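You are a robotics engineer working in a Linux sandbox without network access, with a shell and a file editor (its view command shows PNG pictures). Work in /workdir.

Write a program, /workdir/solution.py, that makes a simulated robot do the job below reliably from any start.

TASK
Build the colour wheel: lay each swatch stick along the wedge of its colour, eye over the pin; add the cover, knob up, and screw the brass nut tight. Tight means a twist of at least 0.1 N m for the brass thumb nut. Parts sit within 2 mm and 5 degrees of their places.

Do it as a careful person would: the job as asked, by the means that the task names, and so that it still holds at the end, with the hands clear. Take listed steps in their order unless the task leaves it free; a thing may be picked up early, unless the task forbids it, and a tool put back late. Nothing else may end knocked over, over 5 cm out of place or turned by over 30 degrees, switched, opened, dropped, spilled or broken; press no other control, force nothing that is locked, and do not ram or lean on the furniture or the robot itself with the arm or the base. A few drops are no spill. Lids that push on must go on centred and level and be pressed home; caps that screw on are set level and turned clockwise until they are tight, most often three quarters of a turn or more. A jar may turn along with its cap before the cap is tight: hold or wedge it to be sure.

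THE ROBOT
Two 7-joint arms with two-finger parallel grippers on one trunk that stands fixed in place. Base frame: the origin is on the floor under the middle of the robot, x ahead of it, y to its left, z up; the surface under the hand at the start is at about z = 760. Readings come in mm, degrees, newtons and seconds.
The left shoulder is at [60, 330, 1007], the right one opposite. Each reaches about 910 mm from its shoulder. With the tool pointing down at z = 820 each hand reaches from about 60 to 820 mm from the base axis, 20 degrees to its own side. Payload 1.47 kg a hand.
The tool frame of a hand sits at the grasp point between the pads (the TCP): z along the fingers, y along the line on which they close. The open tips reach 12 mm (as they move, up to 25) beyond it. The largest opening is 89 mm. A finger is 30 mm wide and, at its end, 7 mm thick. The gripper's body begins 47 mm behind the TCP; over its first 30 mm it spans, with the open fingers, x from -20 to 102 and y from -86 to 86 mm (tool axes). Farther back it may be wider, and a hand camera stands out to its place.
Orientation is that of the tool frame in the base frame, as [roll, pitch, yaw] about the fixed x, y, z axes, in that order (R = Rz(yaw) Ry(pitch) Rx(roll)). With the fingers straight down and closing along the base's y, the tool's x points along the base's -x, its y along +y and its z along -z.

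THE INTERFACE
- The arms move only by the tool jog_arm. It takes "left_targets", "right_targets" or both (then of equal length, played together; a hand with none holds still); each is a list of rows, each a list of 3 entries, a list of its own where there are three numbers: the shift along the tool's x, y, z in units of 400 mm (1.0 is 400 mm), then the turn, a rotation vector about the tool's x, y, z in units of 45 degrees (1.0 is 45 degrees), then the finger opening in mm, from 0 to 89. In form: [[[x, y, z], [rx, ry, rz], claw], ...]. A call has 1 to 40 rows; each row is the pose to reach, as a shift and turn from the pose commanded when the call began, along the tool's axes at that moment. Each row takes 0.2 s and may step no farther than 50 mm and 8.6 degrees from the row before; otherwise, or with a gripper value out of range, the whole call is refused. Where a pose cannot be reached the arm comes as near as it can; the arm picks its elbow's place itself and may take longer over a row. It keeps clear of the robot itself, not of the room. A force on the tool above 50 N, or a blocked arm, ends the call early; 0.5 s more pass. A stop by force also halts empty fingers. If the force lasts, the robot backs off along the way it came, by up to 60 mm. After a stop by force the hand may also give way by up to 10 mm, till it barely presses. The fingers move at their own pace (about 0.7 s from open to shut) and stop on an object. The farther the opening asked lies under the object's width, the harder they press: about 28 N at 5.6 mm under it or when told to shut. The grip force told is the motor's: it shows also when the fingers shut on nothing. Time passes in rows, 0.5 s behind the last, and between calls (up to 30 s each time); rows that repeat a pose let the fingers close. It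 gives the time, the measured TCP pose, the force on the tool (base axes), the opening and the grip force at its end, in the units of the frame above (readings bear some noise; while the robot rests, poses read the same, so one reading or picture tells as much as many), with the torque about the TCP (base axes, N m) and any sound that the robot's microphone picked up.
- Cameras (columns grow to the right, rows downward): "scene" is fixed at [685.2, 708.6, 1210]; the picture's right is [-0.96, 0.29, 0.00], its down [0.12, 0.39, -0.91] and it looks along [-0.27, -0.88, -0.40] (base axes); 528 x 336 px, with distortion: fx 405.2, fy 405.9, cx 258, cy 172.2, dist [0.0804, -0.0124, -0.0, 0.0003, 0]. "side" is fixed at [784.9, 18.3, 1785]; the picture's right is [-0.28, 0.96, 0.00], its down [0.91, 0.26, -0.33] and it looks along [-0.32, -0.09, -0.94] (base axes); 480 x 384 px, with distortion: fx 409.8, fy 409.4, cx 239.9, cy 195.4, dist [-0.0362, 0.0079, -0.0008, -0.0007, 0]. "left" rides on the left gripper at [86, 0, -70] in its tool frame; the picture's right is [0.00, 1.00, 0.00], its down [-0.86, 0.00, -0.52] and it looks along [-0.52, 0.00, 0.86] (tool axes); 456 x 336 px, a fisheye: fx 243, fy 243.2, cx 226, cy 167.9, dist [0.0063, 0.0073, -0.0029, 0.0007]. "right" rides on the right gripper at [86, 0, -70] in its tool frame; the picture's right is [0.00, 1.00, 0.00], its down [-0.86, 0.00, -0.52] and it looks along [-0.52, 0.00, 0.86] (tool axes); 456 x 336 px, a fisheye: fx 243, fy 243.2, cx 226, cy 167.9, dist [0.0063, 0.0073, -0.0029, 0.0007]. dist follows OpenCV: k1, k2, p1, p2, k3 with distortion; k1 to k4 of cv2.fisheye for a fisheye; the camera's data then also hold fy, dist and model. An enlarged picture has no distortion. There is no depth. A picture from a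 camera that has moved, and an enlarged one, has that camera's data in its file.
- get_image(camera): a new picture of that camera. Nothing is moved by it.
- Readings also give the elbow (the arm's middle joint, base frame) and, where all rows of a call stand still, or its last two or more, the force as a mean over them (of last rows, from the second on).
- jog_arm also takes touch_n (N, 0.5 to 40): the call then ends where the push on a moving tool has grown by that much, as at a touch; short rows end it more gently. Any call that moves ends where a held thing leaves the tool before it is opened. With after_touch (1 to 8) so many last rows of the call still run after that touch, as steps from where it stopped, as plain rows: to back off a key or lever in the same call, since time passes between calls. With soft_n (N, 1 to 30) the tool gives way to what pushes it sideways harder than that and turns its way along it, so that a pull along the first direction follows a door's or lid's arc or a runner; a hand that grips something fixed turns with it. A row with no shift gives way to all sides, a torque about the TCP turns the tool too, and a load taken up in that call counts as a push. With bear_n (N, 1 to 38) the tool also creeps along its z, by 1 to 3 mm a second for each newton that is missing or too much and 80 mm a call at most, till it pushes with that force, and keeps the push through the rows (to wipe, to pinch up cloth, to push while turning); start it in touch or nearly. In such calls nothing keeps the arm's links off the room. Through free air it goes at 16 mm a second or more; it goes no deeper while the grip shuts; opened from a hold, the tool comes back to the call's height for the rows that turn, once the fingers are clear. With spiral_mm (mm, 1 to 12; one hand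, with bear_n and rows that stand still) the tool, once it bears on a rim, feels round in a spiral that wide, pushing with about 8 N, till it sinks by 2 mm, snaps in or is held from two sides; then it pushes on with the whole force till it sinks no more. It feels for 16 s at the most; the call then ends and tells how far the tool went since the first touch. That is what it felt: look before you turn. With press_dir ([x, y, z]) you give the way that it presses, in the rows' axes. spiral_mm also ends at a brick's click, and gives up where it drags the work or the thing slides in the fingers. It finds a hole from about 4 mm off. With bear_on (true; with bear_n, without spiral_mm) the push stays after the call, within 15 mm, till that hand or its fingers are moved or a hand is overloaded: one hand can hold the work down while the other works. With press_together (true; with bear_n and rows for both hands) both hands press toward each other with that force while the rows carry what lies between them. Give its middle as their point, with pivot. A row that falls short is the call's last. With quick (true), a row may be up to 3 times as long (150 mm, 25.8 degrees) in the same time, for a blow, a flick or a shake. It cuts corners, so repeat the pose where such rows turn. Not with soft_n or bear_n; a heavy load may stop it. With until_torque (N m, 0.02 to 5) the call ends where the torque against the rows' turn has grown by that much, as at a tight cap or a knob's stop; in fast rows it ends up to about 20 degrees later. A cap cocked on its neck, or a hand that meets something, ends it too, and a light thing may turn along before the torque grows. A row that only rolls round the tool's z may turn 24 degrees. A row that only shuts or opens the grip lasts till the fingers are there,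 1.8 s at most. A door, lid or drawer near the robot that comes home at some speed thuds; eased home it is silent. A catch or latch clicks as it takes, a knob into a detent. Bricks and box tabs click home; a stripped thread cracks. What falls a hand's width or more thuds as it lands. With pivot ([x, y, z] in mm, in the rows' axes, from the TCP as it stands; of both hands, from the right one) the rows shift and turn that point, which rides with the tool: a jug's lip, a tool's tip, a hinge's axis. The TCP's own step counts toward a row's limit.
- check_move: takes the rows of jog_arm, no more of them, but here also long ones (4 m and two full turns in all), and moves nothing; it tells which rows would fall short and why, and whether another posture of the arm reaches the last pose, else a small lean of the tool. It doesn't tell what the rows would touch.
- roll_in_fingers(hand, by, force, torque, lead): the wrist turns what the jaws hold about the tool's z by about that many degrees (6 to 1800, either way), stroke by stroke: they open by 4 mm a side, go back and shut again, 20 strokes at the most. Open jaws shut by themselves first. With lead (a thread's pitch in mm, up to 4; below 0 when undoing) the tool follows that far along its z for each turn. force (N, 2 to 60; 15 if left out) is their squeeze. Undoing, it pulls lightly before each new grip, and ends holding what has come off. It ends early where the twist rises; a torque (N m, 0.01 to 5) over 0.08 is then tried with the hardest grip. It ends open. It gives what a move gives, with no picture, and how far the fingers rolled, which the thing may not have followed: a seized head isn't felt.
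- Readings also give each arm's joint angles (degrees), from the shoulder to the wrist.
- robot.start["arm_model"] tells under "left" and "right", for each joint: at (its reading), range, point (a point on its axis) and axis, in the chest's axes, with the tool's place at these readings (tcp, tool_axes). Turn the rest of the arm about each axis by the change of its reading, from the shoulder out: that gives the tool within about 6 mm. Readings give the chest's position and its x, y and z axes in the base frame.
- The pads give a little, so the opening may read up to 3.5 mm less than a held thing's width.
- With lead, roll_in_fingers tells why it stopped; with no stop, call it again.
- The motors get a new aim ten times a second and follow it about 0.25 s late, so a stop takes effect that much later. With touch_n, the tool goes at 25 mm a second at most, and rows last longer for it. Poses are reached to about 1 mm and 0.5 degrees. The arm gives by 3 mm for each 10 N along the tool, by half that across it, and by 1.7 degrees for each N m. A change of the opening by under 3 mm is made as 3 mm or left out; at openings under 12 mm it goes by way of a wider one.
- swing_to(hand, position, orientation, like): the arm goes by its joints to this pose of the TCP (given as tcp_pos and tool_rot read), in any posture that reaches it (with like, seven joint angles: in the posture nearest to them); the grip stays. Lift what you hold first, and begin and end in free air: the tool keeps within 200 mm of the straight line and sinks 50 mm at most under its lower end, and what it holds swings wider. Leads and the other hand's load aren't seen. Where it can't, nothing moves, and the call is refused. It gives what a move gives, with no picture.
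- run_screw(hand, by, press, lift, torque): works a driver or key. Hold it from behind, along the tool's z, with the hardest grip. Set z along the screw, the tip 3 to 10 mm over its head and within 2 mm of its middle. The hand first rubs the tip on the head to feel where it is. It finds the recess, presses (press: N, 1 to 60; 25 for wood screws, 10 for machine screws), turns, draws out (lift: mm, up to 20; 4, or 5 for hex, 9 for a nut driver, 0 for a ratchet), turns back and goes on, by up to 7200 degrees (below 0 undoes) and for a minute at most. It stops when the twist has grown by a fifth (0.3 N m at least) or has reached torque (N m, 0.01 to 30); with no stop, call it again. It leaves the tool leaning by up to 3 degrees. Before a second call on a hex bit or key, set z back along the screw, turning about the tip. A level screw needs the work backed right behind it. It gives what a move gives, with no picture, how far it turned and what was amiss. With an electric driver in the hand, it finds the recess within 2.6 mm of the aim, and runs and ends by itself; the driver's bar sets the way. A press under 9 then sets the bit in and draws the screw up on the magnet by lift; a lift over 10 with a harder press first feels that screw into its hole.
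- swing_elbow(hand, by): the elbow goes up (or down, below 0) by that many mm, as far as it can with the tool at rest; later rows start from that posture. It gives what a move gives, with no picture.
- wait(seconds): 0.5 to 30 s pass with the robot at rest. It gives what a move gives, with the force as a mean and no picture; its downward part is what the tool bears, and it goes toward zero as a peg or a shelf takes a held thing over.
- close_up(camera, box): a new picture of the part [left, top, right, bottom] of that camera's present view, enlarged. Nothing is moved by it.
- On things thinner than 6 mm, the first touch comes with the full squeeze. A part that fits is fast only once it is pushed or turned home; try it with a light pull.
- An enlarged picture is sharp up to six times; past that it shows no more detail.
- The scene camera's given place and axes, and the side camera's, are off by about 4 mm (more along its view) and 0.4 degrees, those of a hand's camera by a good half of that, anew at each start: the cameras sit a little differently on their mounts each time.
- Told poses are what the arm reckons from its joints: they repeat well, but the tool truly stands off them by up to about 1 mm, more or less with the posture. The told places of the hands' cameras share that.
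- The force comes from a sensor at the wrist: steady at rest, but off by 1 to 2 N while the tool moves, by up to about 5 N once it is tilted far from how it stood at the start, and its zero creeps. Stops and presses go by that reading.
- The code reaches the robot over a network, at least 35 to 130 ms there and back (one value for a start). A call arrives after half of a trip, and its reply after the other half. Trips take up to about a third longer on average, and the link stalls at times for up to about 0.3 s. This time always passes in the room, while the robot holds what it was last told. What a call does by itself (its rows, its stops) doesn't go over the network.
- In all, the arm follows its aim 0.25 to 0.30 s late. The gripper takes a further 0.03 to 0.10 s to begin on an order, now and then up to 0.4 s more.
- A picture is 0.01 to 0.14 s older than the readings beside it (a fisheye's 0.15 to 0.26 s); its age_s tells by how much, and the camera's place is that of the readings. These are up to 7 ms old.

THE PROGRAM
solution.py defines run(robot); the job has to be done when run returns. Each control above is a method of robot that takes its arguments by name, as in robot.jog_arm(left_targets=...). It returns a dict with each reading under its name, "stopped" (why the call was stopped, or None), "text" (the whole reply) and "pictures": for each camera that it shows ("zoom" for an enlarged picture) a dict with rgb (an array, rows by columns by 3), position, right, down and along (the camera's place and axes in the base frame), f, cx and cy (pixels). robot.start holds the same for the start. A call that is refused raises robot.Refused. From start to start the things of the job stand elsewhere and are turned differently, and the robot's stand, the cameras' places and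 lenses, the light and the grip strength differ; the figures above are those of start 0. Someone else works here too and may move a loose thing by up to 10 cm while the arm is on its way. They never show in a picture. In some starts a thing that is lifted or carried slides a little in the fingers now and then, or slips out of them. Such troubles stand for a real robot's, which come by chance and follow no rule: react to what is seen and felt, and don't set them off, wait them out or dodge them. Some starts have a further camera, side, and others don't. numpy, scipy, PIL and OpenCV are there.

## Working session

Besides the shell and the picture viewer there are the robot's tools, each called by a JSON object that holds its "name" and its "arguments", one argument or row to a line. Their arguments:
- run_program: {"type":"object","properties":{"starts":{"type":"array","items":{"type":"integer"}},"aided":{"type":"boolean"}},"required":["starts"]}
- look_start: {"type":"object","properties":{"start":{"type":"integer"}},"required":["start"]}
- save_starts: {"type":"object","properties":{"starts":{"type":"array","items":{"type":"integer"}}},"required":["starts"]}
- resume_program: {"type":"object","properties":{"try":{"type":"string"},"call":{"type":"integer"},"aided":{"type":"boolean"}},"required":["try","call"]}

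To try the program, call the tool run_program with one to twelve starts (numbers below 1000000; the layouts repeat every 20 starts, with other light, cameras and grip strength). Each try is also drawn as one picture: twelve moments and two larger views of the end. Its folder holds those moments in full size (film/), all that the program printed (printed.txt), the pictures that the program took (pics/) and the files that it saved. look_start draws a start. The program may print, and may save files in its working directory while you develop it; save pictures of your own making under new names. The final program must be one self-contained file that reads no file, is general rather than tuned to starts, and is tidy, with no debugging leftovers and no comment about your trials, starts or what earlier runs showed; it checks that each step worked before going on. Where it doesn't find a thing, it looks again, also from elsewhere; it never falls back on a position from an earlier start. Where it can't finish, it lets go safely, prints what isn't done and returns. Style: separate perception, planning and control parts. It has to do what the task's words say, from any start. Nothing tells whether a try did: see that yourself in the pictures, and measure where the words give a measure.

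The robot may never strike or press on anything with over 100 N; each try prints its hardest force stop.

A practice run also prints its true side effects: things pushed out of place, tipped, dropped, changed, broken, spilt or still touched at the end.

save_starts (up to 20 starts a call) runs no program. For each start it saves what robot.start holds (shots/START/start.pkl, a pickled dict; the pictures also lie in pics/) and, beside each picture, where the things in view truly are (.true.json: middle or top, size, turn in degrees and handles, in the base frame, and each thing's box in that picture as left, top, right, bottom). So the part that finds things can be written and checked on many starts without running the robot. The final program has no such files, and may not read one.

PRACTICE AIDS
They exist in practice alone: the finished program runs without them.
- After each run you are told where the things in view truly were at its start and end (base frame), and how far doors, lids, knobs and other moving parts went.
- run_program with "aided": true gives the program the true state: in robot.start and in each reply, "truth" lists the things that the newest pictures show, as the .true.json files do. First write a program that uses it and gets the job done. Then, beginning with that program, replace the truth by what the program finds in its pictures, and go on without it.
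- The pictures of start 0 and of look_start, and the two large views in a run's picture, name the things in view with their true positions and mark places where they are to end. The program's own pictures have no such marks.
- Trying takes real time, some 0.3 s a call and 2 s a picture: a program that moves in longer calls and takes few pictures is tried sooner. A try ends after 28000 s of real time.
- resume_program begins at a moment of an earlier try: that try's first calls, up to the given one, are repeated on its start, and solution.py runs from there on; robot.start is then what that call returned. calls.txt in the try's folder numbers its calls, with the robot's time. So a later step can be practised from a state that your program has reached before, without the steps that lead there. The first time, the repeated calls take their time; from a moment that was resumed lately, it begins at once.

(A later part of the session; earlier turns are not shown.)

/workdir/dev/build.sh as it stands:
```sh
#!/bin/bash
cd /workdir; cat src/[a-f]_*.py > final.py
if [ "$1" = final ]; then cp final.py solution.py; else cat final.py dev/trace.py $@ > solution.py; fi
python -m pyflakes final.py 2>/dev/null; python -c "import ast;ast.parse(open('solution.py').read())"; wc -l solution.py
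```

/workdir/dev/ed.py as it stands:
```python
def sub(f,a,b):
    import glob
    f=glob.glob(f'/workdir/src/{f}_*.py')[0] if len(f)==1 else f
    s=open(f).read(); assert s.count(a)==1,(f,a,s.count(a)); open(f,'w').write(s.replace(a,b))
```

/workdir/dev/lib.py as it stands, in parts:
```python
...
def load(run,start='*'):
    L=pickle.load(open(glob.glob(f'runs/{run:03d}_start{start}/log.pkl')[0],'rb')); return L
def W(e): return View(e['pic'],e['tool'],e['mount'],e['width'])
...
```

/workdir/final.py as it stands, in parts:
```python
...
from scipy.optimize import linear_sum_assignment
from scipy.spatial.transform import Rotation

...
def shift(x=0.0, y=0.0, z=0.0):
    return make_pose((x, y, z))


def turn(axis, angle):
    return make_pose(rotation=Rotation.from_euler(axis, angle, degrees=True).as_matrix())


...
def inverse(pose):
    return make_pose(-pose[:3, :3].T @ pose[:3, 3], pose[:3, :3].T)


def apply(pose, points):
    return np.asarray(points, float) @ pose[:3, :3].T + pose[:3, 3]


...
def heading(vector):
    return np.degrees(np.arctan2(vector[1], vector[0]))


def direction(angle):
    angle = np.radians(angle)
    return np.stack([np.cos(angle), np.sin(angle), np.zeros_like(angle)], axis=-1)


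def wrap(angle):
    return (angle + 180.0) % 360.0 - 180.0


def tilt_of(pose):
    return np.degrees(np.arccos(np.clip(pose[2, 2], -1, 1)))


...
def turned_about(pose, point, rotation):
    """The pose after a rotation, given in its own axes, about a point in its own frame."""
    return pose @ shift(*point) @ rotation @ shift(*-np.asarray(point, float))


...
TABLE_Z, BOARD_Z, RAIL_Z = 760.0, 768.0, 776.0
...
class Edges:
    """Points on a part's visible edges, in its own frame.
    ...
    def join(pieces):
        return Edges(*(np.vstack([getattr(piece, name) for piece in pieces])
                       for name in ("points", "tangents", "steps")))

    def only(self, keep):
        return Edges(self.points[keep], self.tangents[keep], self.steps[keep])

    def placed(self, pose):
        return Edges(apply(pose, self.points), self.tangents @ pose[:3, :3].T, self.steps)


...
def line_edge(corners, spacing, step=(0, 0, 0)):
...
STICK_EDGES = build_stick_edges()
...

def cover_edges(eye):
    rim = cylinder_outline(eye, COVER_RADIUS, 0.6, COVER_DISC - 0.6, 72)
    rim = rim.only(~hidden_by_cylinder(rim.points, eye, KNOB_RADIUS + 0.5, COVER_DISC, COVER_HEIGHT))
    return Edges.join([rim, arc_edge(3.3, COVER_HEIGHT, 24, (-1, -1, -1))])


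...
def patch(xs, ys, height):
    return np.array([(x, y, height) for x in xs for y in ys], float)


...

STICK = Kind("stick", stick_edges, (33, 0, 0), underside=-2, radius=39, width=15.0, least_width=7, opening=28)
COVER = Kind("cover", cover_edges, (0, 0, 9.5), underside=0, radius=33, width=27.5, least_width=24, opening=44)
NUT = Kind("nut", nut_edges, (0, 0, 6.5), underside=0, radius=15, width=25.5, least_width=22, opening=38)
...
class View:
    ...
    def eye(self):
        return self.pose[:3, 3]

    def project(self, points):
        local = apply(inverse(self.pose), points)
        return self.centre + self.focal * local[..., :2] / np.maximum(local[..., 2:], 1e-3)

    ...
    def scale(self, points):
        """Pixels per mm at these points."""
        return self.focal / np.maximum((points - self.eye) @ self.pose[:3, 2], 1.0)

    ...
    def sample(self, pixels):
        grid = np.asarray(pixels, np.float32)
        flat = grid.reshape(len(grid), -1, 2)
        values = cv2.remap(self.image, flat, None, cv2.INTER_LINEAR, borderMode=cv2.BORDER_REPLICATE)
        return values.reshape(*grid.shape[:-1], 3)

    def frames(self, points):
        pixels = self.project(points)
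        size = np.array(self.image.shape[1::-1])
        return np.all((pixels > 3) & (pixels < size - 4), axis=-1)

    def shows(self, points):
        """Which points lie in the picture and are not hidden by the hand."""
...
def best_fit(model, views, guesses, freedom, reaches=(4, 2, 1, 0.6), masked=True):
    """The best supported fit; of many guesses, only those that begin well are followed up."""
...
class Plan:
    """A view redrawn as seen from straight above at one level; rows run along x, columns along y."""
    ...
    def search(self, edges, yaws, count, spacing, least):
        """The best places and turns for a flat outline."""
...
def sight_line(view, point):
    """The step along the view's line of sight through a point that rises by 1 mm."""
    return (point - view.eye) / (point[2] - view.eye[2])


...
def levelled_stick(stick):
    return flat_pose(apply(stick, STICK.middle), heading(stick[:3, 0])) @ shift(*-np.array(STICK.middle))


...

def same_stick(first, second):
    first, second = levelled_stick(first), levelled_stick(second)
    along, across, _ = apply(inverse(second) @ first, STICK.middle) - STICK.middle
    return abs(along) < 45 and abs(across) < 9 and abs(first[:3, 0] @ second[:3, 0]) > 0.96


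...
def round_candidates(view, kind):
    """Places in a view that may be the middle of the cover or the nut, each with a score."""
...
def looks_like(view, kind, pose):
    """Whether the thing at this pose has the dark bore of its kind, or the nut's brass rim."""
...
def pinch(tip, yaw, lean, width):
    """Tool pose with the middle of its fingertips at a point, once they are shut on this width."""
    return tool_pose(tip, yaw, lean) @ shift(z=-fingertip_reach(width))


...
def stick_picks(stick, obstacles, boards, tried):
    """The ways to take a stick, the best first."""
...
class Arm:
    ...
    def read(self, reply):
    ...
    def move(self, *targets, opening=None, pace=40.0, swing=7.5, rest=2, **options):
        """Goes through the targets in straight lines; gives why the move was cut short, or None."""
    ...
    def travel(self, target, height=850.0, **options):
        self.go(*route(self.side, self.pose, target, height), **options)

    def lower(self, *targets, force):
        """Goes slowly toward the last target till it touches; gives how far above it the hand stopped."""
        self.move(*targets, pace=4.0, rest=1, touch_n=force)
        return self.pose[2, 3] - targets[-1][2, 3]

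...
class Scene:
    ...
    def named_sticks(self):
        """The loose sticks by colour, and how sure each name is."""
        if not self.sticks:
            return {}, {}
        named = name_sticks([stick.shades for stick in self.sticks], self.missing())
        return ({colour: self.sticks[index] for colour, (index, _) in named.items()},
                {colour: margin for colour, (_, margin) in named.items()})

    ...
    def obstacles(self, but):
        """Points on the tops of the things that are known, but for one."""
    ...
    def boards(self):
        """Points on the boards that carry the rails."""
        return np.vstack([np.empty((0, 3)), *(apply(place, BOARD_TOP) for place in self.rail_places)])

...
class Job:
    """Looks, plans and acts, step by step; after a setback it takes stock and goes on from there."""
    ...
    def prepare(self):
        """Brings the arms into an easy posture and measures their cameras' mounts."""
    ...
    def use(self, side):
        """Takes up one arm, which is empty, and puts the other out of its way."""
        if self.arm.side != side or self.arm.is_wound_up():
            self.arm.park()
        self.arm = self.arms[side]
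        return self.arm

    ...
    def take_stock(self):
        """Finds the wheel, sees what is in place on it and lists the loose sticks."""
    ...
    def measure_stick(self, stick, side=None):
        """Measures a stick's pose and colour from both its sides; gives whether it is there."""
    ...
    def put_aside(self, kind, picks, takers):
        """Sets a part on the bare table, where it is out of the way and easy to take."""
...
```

View /workdir/tmp/a.png

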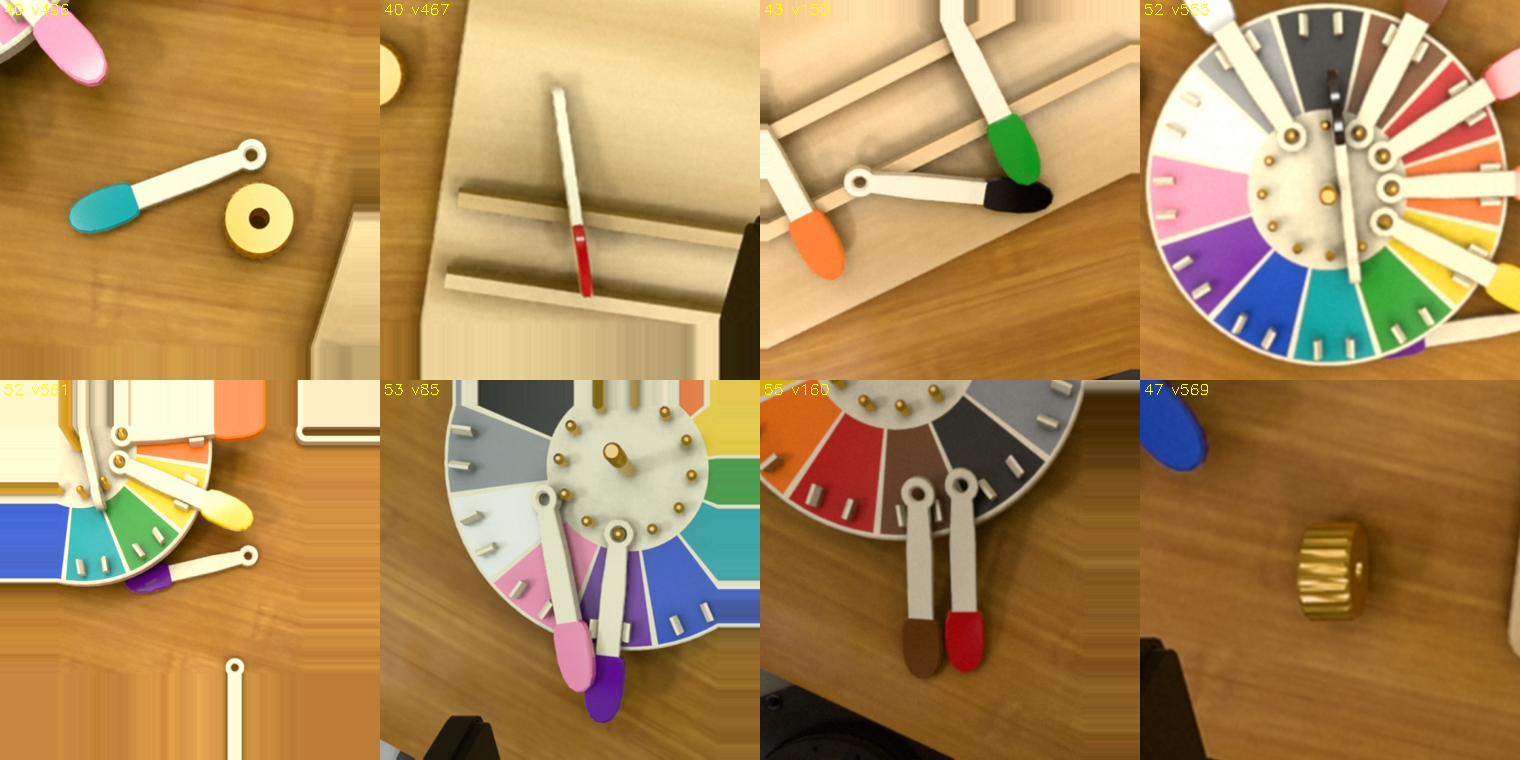

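```bash
cd /workdir && grep -n -A7 'put_aside' runs/021_start55/trace.txt | tail -9 | cut -c1-260; tail -22 runs/021_start55/trace.txt | cut -c1-220; sed -n '293,338p' runs/021_start55/trace.txt | grep -E 'take |held|seated|lay_stick|lower|inspected|move_wheel' | cut -c1-150
```

```text
426-   #525 jog_arm left hand out of reach, approached as far as the arm can: row 21 (row 21: joint 7 at its end (1 is at the shoulder); short by 5.0 mm and 1.0 degrees)
427:   SETBACK the left arm was stopped: the pose is out of reach ['put_aside', 'hover', 'travel', 'go']
428-#525 let_go 
429-     hand left [471.56 -31.03 875.06] [  83.7   88.3 -110.9   85.3   92.1  125.   175.1]
430-#527 take_stock 
431-   #528 jog_arm left hand out of reach, approached as far as the arm can: row 2 (row 2: joint 7 at its end (1 is at the shoulder); short by 10.0 mm and 8.0 degrees)
432-   SETBACK the left arm was stopped: the pose is out of reach ['take_stock', 'survey', 'travel', 'go']
433-#528 let_go 
434-     hand left [472.99 -31.07 888.02] [  84.3   87.1 -109.6   85.4   90.6  123.8  175.1]
     hand left [472.99 -31.07 888.02] [  84.3   87.1 -109.6   85.4   90.6  123.8  175.1]
#530 take_stock 
   #531 jog_arm left hand out of reach, approached as far as the arm can: row 2 (row 2: joint 7 at its end (1 is at the shoulder); short by 9.0 mm and 7.0 degrees)
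   SETBACK the left arm was stopped: the pose is out of reach ['take_stock', 'survey', 'travel', 'go']
#531 let_go 
     hand left [473.09 -30.97 888.02] [  84.3   87.1 -109.6   85.5   90.6  123.8  175.1]
#533 take_stock 
   #534 jog_arm left hand out of reach, approached as far as the arm can: row 2 (row 2: joint 7 at its end (1 is at the shoulder); short by 10.0 mm and 7.0 degrees)
   SETBACK the left arm was stopped: the pose is out of reach ['take_stock', 'survey', 'travel', 'go']
#534 let_go 
     hand left [473.09 -30.97 888.02] [  84.3   87.1 -109.6   85.5   90.6  123.9  175.1]
#536 take_stock 
   #537 jog_arm left hand out of reach, approached as far as the arm can: row 2 (row 2: joint 7 at its end (1 is at the shoulder); short by 9.0 mm and 7.0 degrees)
   SETBACK the left arm was stopped: the pose is out of reach ['take_stock', 'survey', 'travel', 'go']
#537 let_go 
     hand left [473.09 -30.97 888.02] [  84.3   87.1 -109.6   85.5   90.6  123.8  175.1]
   #540 jog_arm left hand out of reach, approached as far as the arm can: row 1 (row 1: joint 7 at its end (1 is at the shoulder); short by 20.0 mm and 0.0 degrees)
   #541 jog_arm left hand out of reach, approached as far as the arm can: row 1 (row 1: joint 7 at its end (1 is at the shoulder); short by 21.0 mm and 0.0 degrees)
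#541 unwind 
joints right [-122.3  -47.9  -41.1   52.6  -59.5    7.7  -86.8] [ 46.6  71.  123.6 170.9  49.7  82.3 107.2]
joints left [ -15.4  -20.6 -112.7   69.3  -18.6    6.7 -151.7] [ 85.   88.4   7.7 154.3  92.3 127.  175.4]
END real 1740.43 cpu 412.79
   SETBACK dropped for practice ['lay_sticks', 'work_on_sticks', 'lay_stick', '_carry']
   inspected: missing ['red', 'orange', 'yellow', 'grey', 'black', 'brown'] False False
#395 lay_stick brown right cost 139
#400 take stick right lean 0/0 facing -1.0 open 28 cost 139 tip [60.   0.  -4.3]
     lower left 2.42 F [-0.3 -0.1  1.1]
     v126 held sup 0.81 106 d [-1.23  0.66 -0.82  0.23 -1.12 -0.57]
     v127 held sup 0.85 106 d [ 0.14  0.02 -0.28  0.09 -0.02 -0.04]
     lower left 0.65 F [0.4 0.  2.6]
     v128 seated brown True
     v129 seated brown True
#412 lay_stick red right cost 0
#414 take stick right lean 15/16 facing -1.0 open 28 cost 0 tip [55.6  0.  -1.7]
     lower left -0.38 F [-0.4  0.1  0.4]
```

```bash
cd /workdir && sed -n '918,1000p' runs/021_start47/trace.txt | grep -v -E '^ +v[0-9]+ (wheel|height)|take_stock|inspect' | sed -e "s/truth odd.*'nut'/nut/" | cut -c1-150 | head -30
```

```text
   INJECT drop nut 8 10 [592.14 -49.81 832.26]
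   SETBACK dropped for practice ['add_nut', 'set_on_post', 'fetch_round', '_carry']
#1297 let_go 
     grip 0.0 F [0.9 0.7 0.8]
     hand right [591.83 -49.54 873.53] [27.  38.8  0.2 71.9  1.4 79.1 -7.9]
   nut: ([597.0, -105.0, 790.0], -163.0, 163)}
#1316 add_cover 
#1316 add_nut 
     v477 nut NONE
     v478 nut NONE
     v479 nut NONE
     v480 nut sup 0.71 96 [596.62 -51.03 803.6 ] yaw -30.08 tilt 1.16
     v480 nut NONE
   nut: ([597.0, -105.0, 790.0], -163.0, 163)}
     v489 nut sup 0.86 108 [ 598.9  -104.81  797.52] yaw 60.08 tilt 162.45
     v489+ nut sup 0.77 216 [ 599.03 -104.47  796.34] yaw 59.47 tilt 162.6
#1348 put_aside nut 66 ['right', 'left']
#1349 take nut right lean -110/53 facing -0.3 open 38 cost 363 tip [-4.8  0.8 -3.4]
     lower left 0.15 F [0.6 0.  1.5]
     grip 26.0 F [0.6 0.1 1.4]
   RECOVERED after 55 calls
     lower left 8.4 F [0.5 0.3 1.3]
   nut: ([515.0, -160.0, 773.0], -166.0, 90)}
     v498 nut NONE
     v499 nut NONE
     v500 nut sup 0.71 96 [596.55 -51.19 802.75] yaw 0.22 tilt 1.21
     v500 nut NONE
     v502 nut NONE
   nut: ([515.0, -160.0, 773.0], -166.0, 90)}
     v510 nut NONE
```

```bash
cd /workdir && cat > dev/t23.py <<'E'
exec(open('dev/lib.py').read())
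L=load(21,47); P=np.array([515,-160,773.])
for i in range(491,572):
    v=W(L[i])
    if not v.shows(P[None])[0]: continue
    c=round_candidates(v,NUT)
    near=[(round(float(s),2),(m-P).round()) for s,m in c if np.linalg.norm((m-P)[:2])<20]
    s=''
    if v.scale(P)>2.2:
        fit=best_fit(nut_edges,[v],[shift(*P)@turn('z',w)@turn('y',90)@shift(z=-6.5) for w in range(0,360,30)],(6,6,5,12,12,.01),reaches=(5,3,2,1,.6,.6))
        s='fit %.2f tilt %.0f %s like %s'%(fit.support,tilt_of(fit.pose),(apply(fit.pose,NUT.middle)-P).round(1),looks_like(v,NUT,fit.pose))
    if i<512 or s: print(i,'%.1f'%v.scale(P),near,[round(float(x),2) for x,_ in c],s)
E
python dev/t23.py
```

```text
491 0.7 [(0.71, array([ 2.,  0., -0.]))] [0.92, 0.73, 0.71, 0.71] 
494 0.7 [] [0.93, 0.82, 0.81, 0.79] 
497 1.9 [(0.71, array([ 2., -0., -0.]))] [0.76, 0.71, 0.53, 0.52] 
504 0.7 [] [0.95, 0.83, 0.81, 0.79] 
505 0.7 [(0.7, array([ 1.,  0., -0.]))] [0.88, 0.7, 0.7, 0.7] 
509 1.9 [(0.68, array([ 3.,  0., -0.]))] [0.76, 0.68, 0.53, 0.52] 
532 5.9 [(0.72, array([ 2.,  1., -0.]))] [0.72] fit 0.70 tilt 94 [ -2.7   1.9 -18.3] like True
```

```bash
cd /workdir && cat > dev/e2.py <<'E'

def _run(robot):
    job = Job(robot); job.prepare(); job.take_stock(); scene = job.scene
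    st = scene.named_sticks()[0]['yellow']
    job.put_aside(STICK, stick_picks(st.pose, scene.obstacles(but=st), scene.boards(), []), ['right'])
    for spot, way, press, lean in ((33, 90, 1.0, 0), (58, -90, 1.0, 0), (33, 0, 2.0, 0), (33, 180, 1.0, 20), (20, -90, 0.3, 0)):
        st = scene.named_sticks()[0]['yellow']; job.measure_stick(st); p0 = st.pose.copy()
        yaw = heading(p0[:3, 0]) + 180
        top = apply(p0, (spot, 0, 2))
        tool = pinch(top, yaw, lean, 0) @ shift(15 if lean else 0)
        arm = job.use('right'); arm.travel(shift(z=30) @ tool, opening=0, height=840)
        left = arm.lower(shift(z=-2) @ tool, force=3); f0 = arm.force.copy()
        start = shift(z=-press) @ arm.pose
        end = shift(*(25 * direction(heading(p0[:3, 0]) + way))) @ start
        stopped = arm.move(start, end, pace=4); f1 = arm.force.copy()
        arm.move(shift(z=40) @ arm.pose)
        st.pose = shift(*(15 * direction(heading(p0[:3, 0]) + way))) @ p0
        ok = job.measure_stick(st)
        print(spot, way, press, lean, 'left %.1f' % left, f0, f1, stopped, ok, (apply(inverse(p0) @ st.pose, (spot, 0, 0)) - (spot, 0, 0)).round(1), round(wrap(heading(st.pose[:3, 0]) - heading(p0[:3, 0]))))
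E
dev/build.sh dev/e2.py
```

```text
2113 solution.py
```

{"name": "run_program", "arguments": {
  "starts": [7],
  "aided": true
}}

```text
start 7: the program ran to its end; ended at 232 s after 106 calls; force stops 0; side effects: none; picture: runs/022_start7/film.png
truly, at the start (base frame, mm): colour wheel base middle [580.0, -66.0, 787.0], turned -69.0 degrees; red swatch stick middle [572.0, -347.0, 778.0], turned -174.0 degrees; orange swatch stick middle [571.0, 229.0, 778.0], turned -172.0 degrees; yellow swatch stick middle [559.0, -228.0, 778.0], turned -174.0 degrees; green swatch stick middle [582.0, 150.0, 778.0], turned -172.0 degrees; teal swatch stick middle [581.0, -427.0, 778.0], turned -174.0 degrees; blue swatch stick middle [560.0, 308.0, 778.0], turned -172.0 degrees; purple swatch stick middle [568.0, -307.0, 778.0], turned -174.0 degrees; pink swatch stick middle [587.0, 110.0, 778.0], turned -172.0 degrees; white swatch stick middle [565.0, 268.0, 778.0], turned -172.0 degrees; grey swatch stick middle [576.0, -387.0, 778.0], turned -174.0 degrees; black swatch stick middle [576.0, 189.0, 778.0], turned -172.0 degrees; brown swatch stick middle [563.0, -268.0, 778.0], turned -174.0 degrees; round hub cover middle [688.0, 129.0, 777.0], turned 146.0 degrees; brass thumb nut middle [664.0, -211.0, 774.0], turned -133.0 degrees; left colour wheel parts board middle [603.0, 213.0, 768.0], turned -82.0 degrees
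truly, at the end (base frame, mm): colour wheel base middle [580.0, -66.0, 787.0], turned -69.0 degrees; red swatch stick middle [572.0, -347.0, 778.0], turned -174.0 degrees; orange swatch stick middle [571.0, 229.0, 778.0], turned -172.0 degrees; yellow swatch stick middle [707.0, -122.0, 762.0], turned -165.0 degrees; green swatch stick middle [582.0, 150.0, 778.0], turned -172.0 degrees; teal swatch stick middle [581.0, -427.0, 778.0], turned -174.0 degrees; blue swatch stick middle [560.0, 308.0, 778.0], turned -172.0 degrees; purple swatch stick middle [568.0, -307.0, 778.0], turned -174.0 degrees; pink swatch stick middle [587.0, 110.0, 778.0], turned -172.0 degrees; white swatch stick middle [565.0, 268.0, 778.0], turned -172.0 degrees; grey swatch stick middle [576.0, -387.0, 778.0], turned -174.0 degrees; black swatch stick middle [576.0, 189.0, 778.0], turned -172.0 degrees; brown swatch stick middle [563.0, -268.0, 778.0], turned -174.0 degrees; round hub cover middle [688.0, 129.0, 777.0], turned 146.0 degrees; brass thumb nut middle [664.0, -211.0, 774.0], turned -133.0 degrees; clean-up brush middle [792.0, -144.0, 764.0], turned 58.0 degrees
33 90 1.0 0 left 2.0 [-0.7 -0.2  0.7] [-0.9 -0.3  2.5] None True [ 0.3 25.2  0. ] 0
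58 -90 1.0 0 left 1.8 [-0.3 -0.7  0.1] [ 0.2 -0.4  2.3] None True [  0.1 -24.8   0. ] 0
33 0 2.0 0 left 2.0 [-0.4 -0.8  0.9] [ 0.2 -0.2  2.4] None True [24.7 -0.   0. ] 0
33 180 1.0 20 left 1.9 [-0.9 -0.5  0.7] [-2.2 -0.9  3.4] None True [-24.3  -0.5  -0. ] 0
20 -90 0.3 0 left 1.7 [-0.8 -0.9  1.9] [-0.3 -1.2  3. ] None True [  0.4 -24.6   0. ] 0
```

```bash
cd /workdir && python - <<'E'
exec(open('dev/ed.py').read())
sub('a','from scipy.spatial.transform import Rotation','from scipy.spatial import cKDTree\nfrom scipy.spatial.transform import Rotation')
sub('b','''def cover_edges(eye):''','''def edgewise_stick_edges(eye):
    """For a stick that stands on its edge: the face toward the eye and the rest of its upper edge."""
    near = STICK_EDGES.only(np.hypot(*STICK_EDGES.points[:, :2].T) > 4)
    far = near.only(near.points[:, 1] > 3.5).placed(shift(z=-3.2))
    edges = Edges.join([near, far, line_edge([(45.7, 5, -2), (45.7, 5, 2)], 0.7)])
    return edges if eye[2] > 0 else Edges(edges.points * (1, 1, -1), edges.tangents * (1, 1, -1), edges.steps)


def cover_edges(eye):''')
sub('b','radius=39, width=15.0','radius=7.5, width=15.0')
sub('c','''def same_stick(first, second):''','''def fit_edgewise_stick(views, guess):
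    """Pose of a stick on its edge near a guess from the first view; None if it is not there."""
    middle = apply(guess, STICK.middle)
    guesses = [shift(*((height - middle[2]) * sight_line(views[0], middle)))
               @ turned_about(levelled_stick(guess), STICK.middle, turn("y", tip) @ turn("x", 90))
               for height in (766, 776, 787) for tip in (0, -12, 12)]
    fit = best_fit(edgewise_stick_edges, views, guesses, (6, 5, 5, 8, 5, 7), reaches=(4, 2, 1, 0.6, 0.6))
    shaft, head, before, beyond = (
        np.median(views[0].sample(views[0].project(apply(fit.pose, patch(lengths, [side], 0)))), axis=0)
        for lengths, side in ((range(10, 42, 2), 4), (range(49, 66), 7), (range(-16, -9), 4), (range(77, 84), 4)))
    ends = min(np.linalg.norm(head - beyond), np.linalg.norm(shaft - before) + np.linalg.norm(shaft - head))
    return fit if fit.support > 0.62 and fit.count > 100 * len(views) and shaft[2] > 0.66 * shaft[0] and ends > 25 else None


def find_edgewise_sticks(view):
    """What may be sticks on their edges in a close view."""
    outline = Edges.join([line_edge([(-36, y, 0), (36, y, 0)], 1.0) for y in (-2, 2)]
                         + [line_edge([(12.5, -2, 0), (12.5, 2, 0)], 0.25)])
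    places = Plan(view, RAIL_Z + 2).search(outline, range(0, 360, 3), 12, 8, 0.5)
    guesses = [pose @ way @ shift(-33) for _, pose in places for way in (np.eye(4), turn("z", 180))]
    return [fit for fit in (fit_edgewise_stick([view], guess) for guess in guesses) if fit]


def same_stick(first, second):''')
E
cat > dev/t24.py <<'E'
exec(open('dev/lib.py').read())
import time
for run,st,name,P,lo in ((19,0,'yellow',(538,-199,767),59),(21,40,'red',(587,-352,780),0),(21,52,'black',None,0)):
    L=load(run,st); n=0
    for i,e in enumerate(L):
        t=e['truth'].get(name+' swatch stick')
        if not t or not 75<t['tilt']<105: continue
        P=np.array(t['centre']); v=W(e)
        if not(1.4<v.scale(P)<2.2 and v.frames(P+np.array([[40,40,0],[-40,-40,0],[40,-40,0],[-40,40,0]])).all()): continue
        n+=1
        if n>4: break
        t0=time.time(); fs=find_edgewise_sticks(v)
        print(st,i,t['yaw'],'%.1fs'%(time.time()-t0),[('%.2f'%f.support,(apply(f.pose,STICK.middle)-P).round().astype(int).tolist(),int(heading(f.pose[:3,0])),int(tilt_of(f.pose))) for f in sorted(fs,key=lambda f:-f.support)][:5],len(fs))
E
python dev/t24.py
```

```text
0 60 157.0 4.9s [('0.68', [-1, -3, -2], -21, 68)] 1
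0 61 157.0 6.2s [('0.83', [-7, 6, 21], 156, 96), ('0.83', [-5, 5, 21], -23, 83), ('0.68', [-96, 64, -1], 89, 93)] 3
0 78 157.0 5.3s [('0.83', [-2, 0, 14], -22, 88), ('0.83', [-1, 0, 12], 157, 90), ('0.64', [20, -9, 23], 157, 90)] 3
0 103 161.0 5.9s [('0.67', [-4, -3, 23], 159, 80)] 1
40 164 -170.0 5.6s [('0.74', [-1, 1, 10], -170, 92)] 1
40 175 -170.0 4.2s [('0.73', [0, 1, 10], -167, 94), ('0.70', [2, 1, 10], 11, 85)] 2
40 179 -170.0 3.9s [('0.77', [4, -1, 8], -177, 76), ('0.73', [1, 2, -3], 2, 103)] 2
40 422 -171.0 3.6s [('0.78', [0, 1, 9], -172, 105), ('0.73', [0, 1, 8], 12, 74)] 2
52 26 -104.0 3.8s [('0.67', [1, 2, -10], -105, 84), ('0.66', [1, -1, 3], 73, 93)] 2
52 27 -104.0 3.9s [('0.67', [0, -2, 3], -103, 90), ('0.65', [1, 1, 2], 76, 90)] 2
52 38 -104.0 4.1s [('0.66', [1, 0, 2], -105, 89), ('0.62', [1, -1, 3], 75, 87)] 2
52 62 -104.0 5.2s [('0.68', [1, 0, 2], -104, 88), ('0.67', [1, 0, 3], 73, 93)] 2
```

```bash
cd /workdir; ls; wc -l src/*.py; cat dev/build.sh; cat dev/trace.py
```

```text
dev
final.py
mont.py
old
pics
runs
shots
solution.py
src
start0
summ.py
tmp
   93 src/a_geometry.py
  248 src/b_models.py
  524 src/c_perception.py
  406 src/d_planning.py
  127 src/e_control.py
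  634 src/f_job.py
 2032 total
#!/bin/bash
cd /workdir; cat src/[a-f]_*.py > final.py
if [ "$1" = final ]; then cp final.py solution.py; else cat final.py dev/trace.py $@ > solution.py; fi
python -m pyflakes final.py 2>/dev/null; python -c "import ast;ast.parse(open('solution.py').read())"; wc -l solution.py


# ---- development tracing (not part of the final program) ----
import pickle, time, traceback
_LOG = []
_T = {}
_J = {}
def _P(*a): print(*[np.round(x, 2) if isinstance(x, (np.ndarray, float, np.floating)) else x for x in a], file=_F, flush=True)
_F = open('trace.txt', 'w')
class _Robot:
    def __init__(s, r): s.r = r; s.start = r.start; s.Refused = r.Refused; s.n = 0
    def __getattr__(s, name):
        def call(**k):
            s.n += 1
            rep = getattr(s.r, name)(**k)
            if rep.get('truth'): _T.update({t['name']: t for t in rep['truth']})
            if name not in ('close_up', 'get_image'):
                ex = [l for l in rep['text'].split('\n') if l and not l.startswith(('left_', 'right_', 'chest', 'clock', 'left joints', 'right joints'))]
                ex = [l for l in ex if 'changed by as much' not in l]
                if ex: _P('   #%d' % s.n, name, ' | '.join(ex)[:300])
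                for side in SIDES: _J.setdefault(side, []).append(rep[side + '_joint angles'])
            return rep
        return call
def _wrap(owner, name, show):
    f = owner[name] if isinstance(owner, dict) else getattr(owner, name)
    def g(*a, **k):
        r = f(*a, **k)
        try: show(r, *a, **k)
        except Exception as e: _P('trace error', name, repr(e))
        return r
    if isinstance(owner, dict): owner[name] = g
    else: setattr(owner, name, g)
def _enter(name, show=lambda *a, **k: '', owner=None):
    owner = owner or Job
    f = getattr(owner, name)
    def g(self, *a, **k):
        _P('#%d' % self.robot.n, name, show(*a, **k))
        return f(self, *a, **k)
    setattr(owner, name, g)
def _keep(v, arm, *a):
    v.index = len(_LOG)
    _LOG.append(dict(call=arm.robot.n, side=arm.side, pic=dict(rgb=v.image.astype(np.uint8), f=v.focal, cx=v.centre[0], cy=v.centre[1]), tool=v.tool, mount=arm.mount, width=v.opening, truth=dict(_T), fits=[]))
def _fit(tag):
    def show(r, v, *a, **k):
        vs = v if isinstance(v, list) else [v]; v = vs[0]
        kind = next((x.name for x in a if isinstance(x, Kind)), tag)
        if r:
            for u in vs: _LOG[u.index]['fits'].append((kind, r.pose))
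        if r and tag == 'held':
            d = untwist(inverse(v.tool @ a[1]) @ r.pose); _P('     v%d held' % v.index, 'sup', r.support, r.count, 'd', d)
        elif r and (v.is_close(r.pose[:3, 3]) or tag == 'wheel'): _P('     v%d' % v.index + '+' * (len(vs) - 1), kind, 'sup', r.support, r.count, r.pose[:3, 3], 'yaw', heading(r.pose[:3, 0]), 'tilt', tilt_of(r.pose))
        elif not r and (tag != 'stick' or len(vs) > 1 or not k): _P('     v%d' % v.index, kind, 'NONE')
    return show
_wrap(Arm, 'look', _keep); _wrap(Arm, 'look_wide', _keep)
_G = globals()
_wrap(_G, 'fit_wheel', _fit('wheel')); _wrap(_G, 'fit_stick', _fit('stick')); _wrap(_G, 'fit_held', _fit('held')); _wrap(_G, 'fit_round', _fit('round'))
_wrap(_G, 'is_seated', lambda r, v, w, c, *a: _P('     v%d seated' % v.index, c, r) if v.scale(w[:3, 3]) > 2.9 else None)
_wrap(_G, 'calibrate_mount', lambda r, *a: _P('   mount', r[0][:3, 3], r[1]))
_wrap(_G, 'height_on_post', lambda r, v, w, kind: _P('     v%d height' % v.index, kind.name, r))
_wrap(_G, 'misnamed', lambda r, *a: r and _P('   MISNAMED', r))
_wrap(Arm, 'lower', lambda r, arm, *a, **k: _P('     lower left', r, 'F', arm.force))
_wrap(Arm, 'set_fingers', lambda r, arm, o: _P('     grip', arm.width, 'F', arm.force) if o == 0 else None)
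def _sticks(r, job):
    s, m = job.scene.named_sticks()
    _P('   sticks', len(job.scene.sticks), r, {c: (*np.round(s[c].pose[:3, 3]).astype(int).tolist(), int(m[c])) for c in s})
_wrap(Job, 'count_sticks', _sticks)
_wrap(Job, 'inspect_wheel', lambda r, job: _P('   inspected: missing', job.scene.missing(), job.scene.cover_on, job.scene.nut_on))
_enter('lay_stick', lambda c, p: f'{c} {p.side} cost {p.cost:.0f}')
_enter('move_wheel', lambda t: f'{t[:2, 3].round()} {heading(t[:3, 0]):.0f}')
_enter('take', lambda k, p: f'{k.name} {p.side} lean {lean_of(p.grasp):.0f}/{lean_of(p.tool):.0f} facing {p.grasp[0, 0]:.1f} open {p.opening:.0f} cost {p.cost:.0f} tip {apply(p.grasp, (0, 0, 25)).round(1)}')
_enter('make_room')
_enter('put_aside', lambda k, p, t: f'{k.name} {len(p)} {t}')
_enter('unwind', lambda t: '', Arm)
for _n in ('take_stock', 'search_further', 'add_cover', 'add_nut', 'screw_nut', 'let_go', 'inspect_wheel', 'bring_wheel', 'measure_stick'): _enter(_n)
_wrap(Job, 'twist_nut', lambda r, job: _P('     twist', r, 'F', job.arm.force, _brief('brass thumb nut'), _brief('colour wheel base')))
def _brief(n):
    t = _T.get(n); return t and (t.get('centre'), t.get('yaw'), t.get('tilt'))
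_wrap(Job, 'let_go', lambda r, job: _P('     hand', job.arm.side, job.arm.fingertips, job.arm.joints))
def _odd(r, job):
    if _T: _P('   truth odd', {n.split()[0 if 'swatch' in n else -1]: _brief(n) for n, t in _T.items() if ('swatch' in n or 'cover' in n or 'nut' in n or 'base' in n) and 'centre' in t and not ('swatch' in n and t['tilt'] < 2 and t['centre'][2] in (778, 782))})
_wrap(Job, 'take_stock', _odd)
_init = Setback.__init__
def _setback(self, text): _P('   SETBACK', text, [f.name for f in traceback.extract_stack()[:-1] if f.name not in ('g', 'run', 'attempt', '<module>')][-4:]); _init(self, text)
Setback.__init__ = _setback
Job.PATIENCE = 3
_run = run
def _finish(t0):
    for side, j in _J.items(): _P('joints', side, np.min(j, 0), np.max(j, 0))
    _P('END real', time.time() - t0, 'cpu', time.process_time()); pickle.dump(_LOG, open('log.pkl', 'wb'))
def run(robot):
    t0 = time.time()
    try: _run(_Robot(robot))
    except Exception: traceback.print_exc(); traceback.print_exc(file=_F)
    finally: _finish(t0)
```

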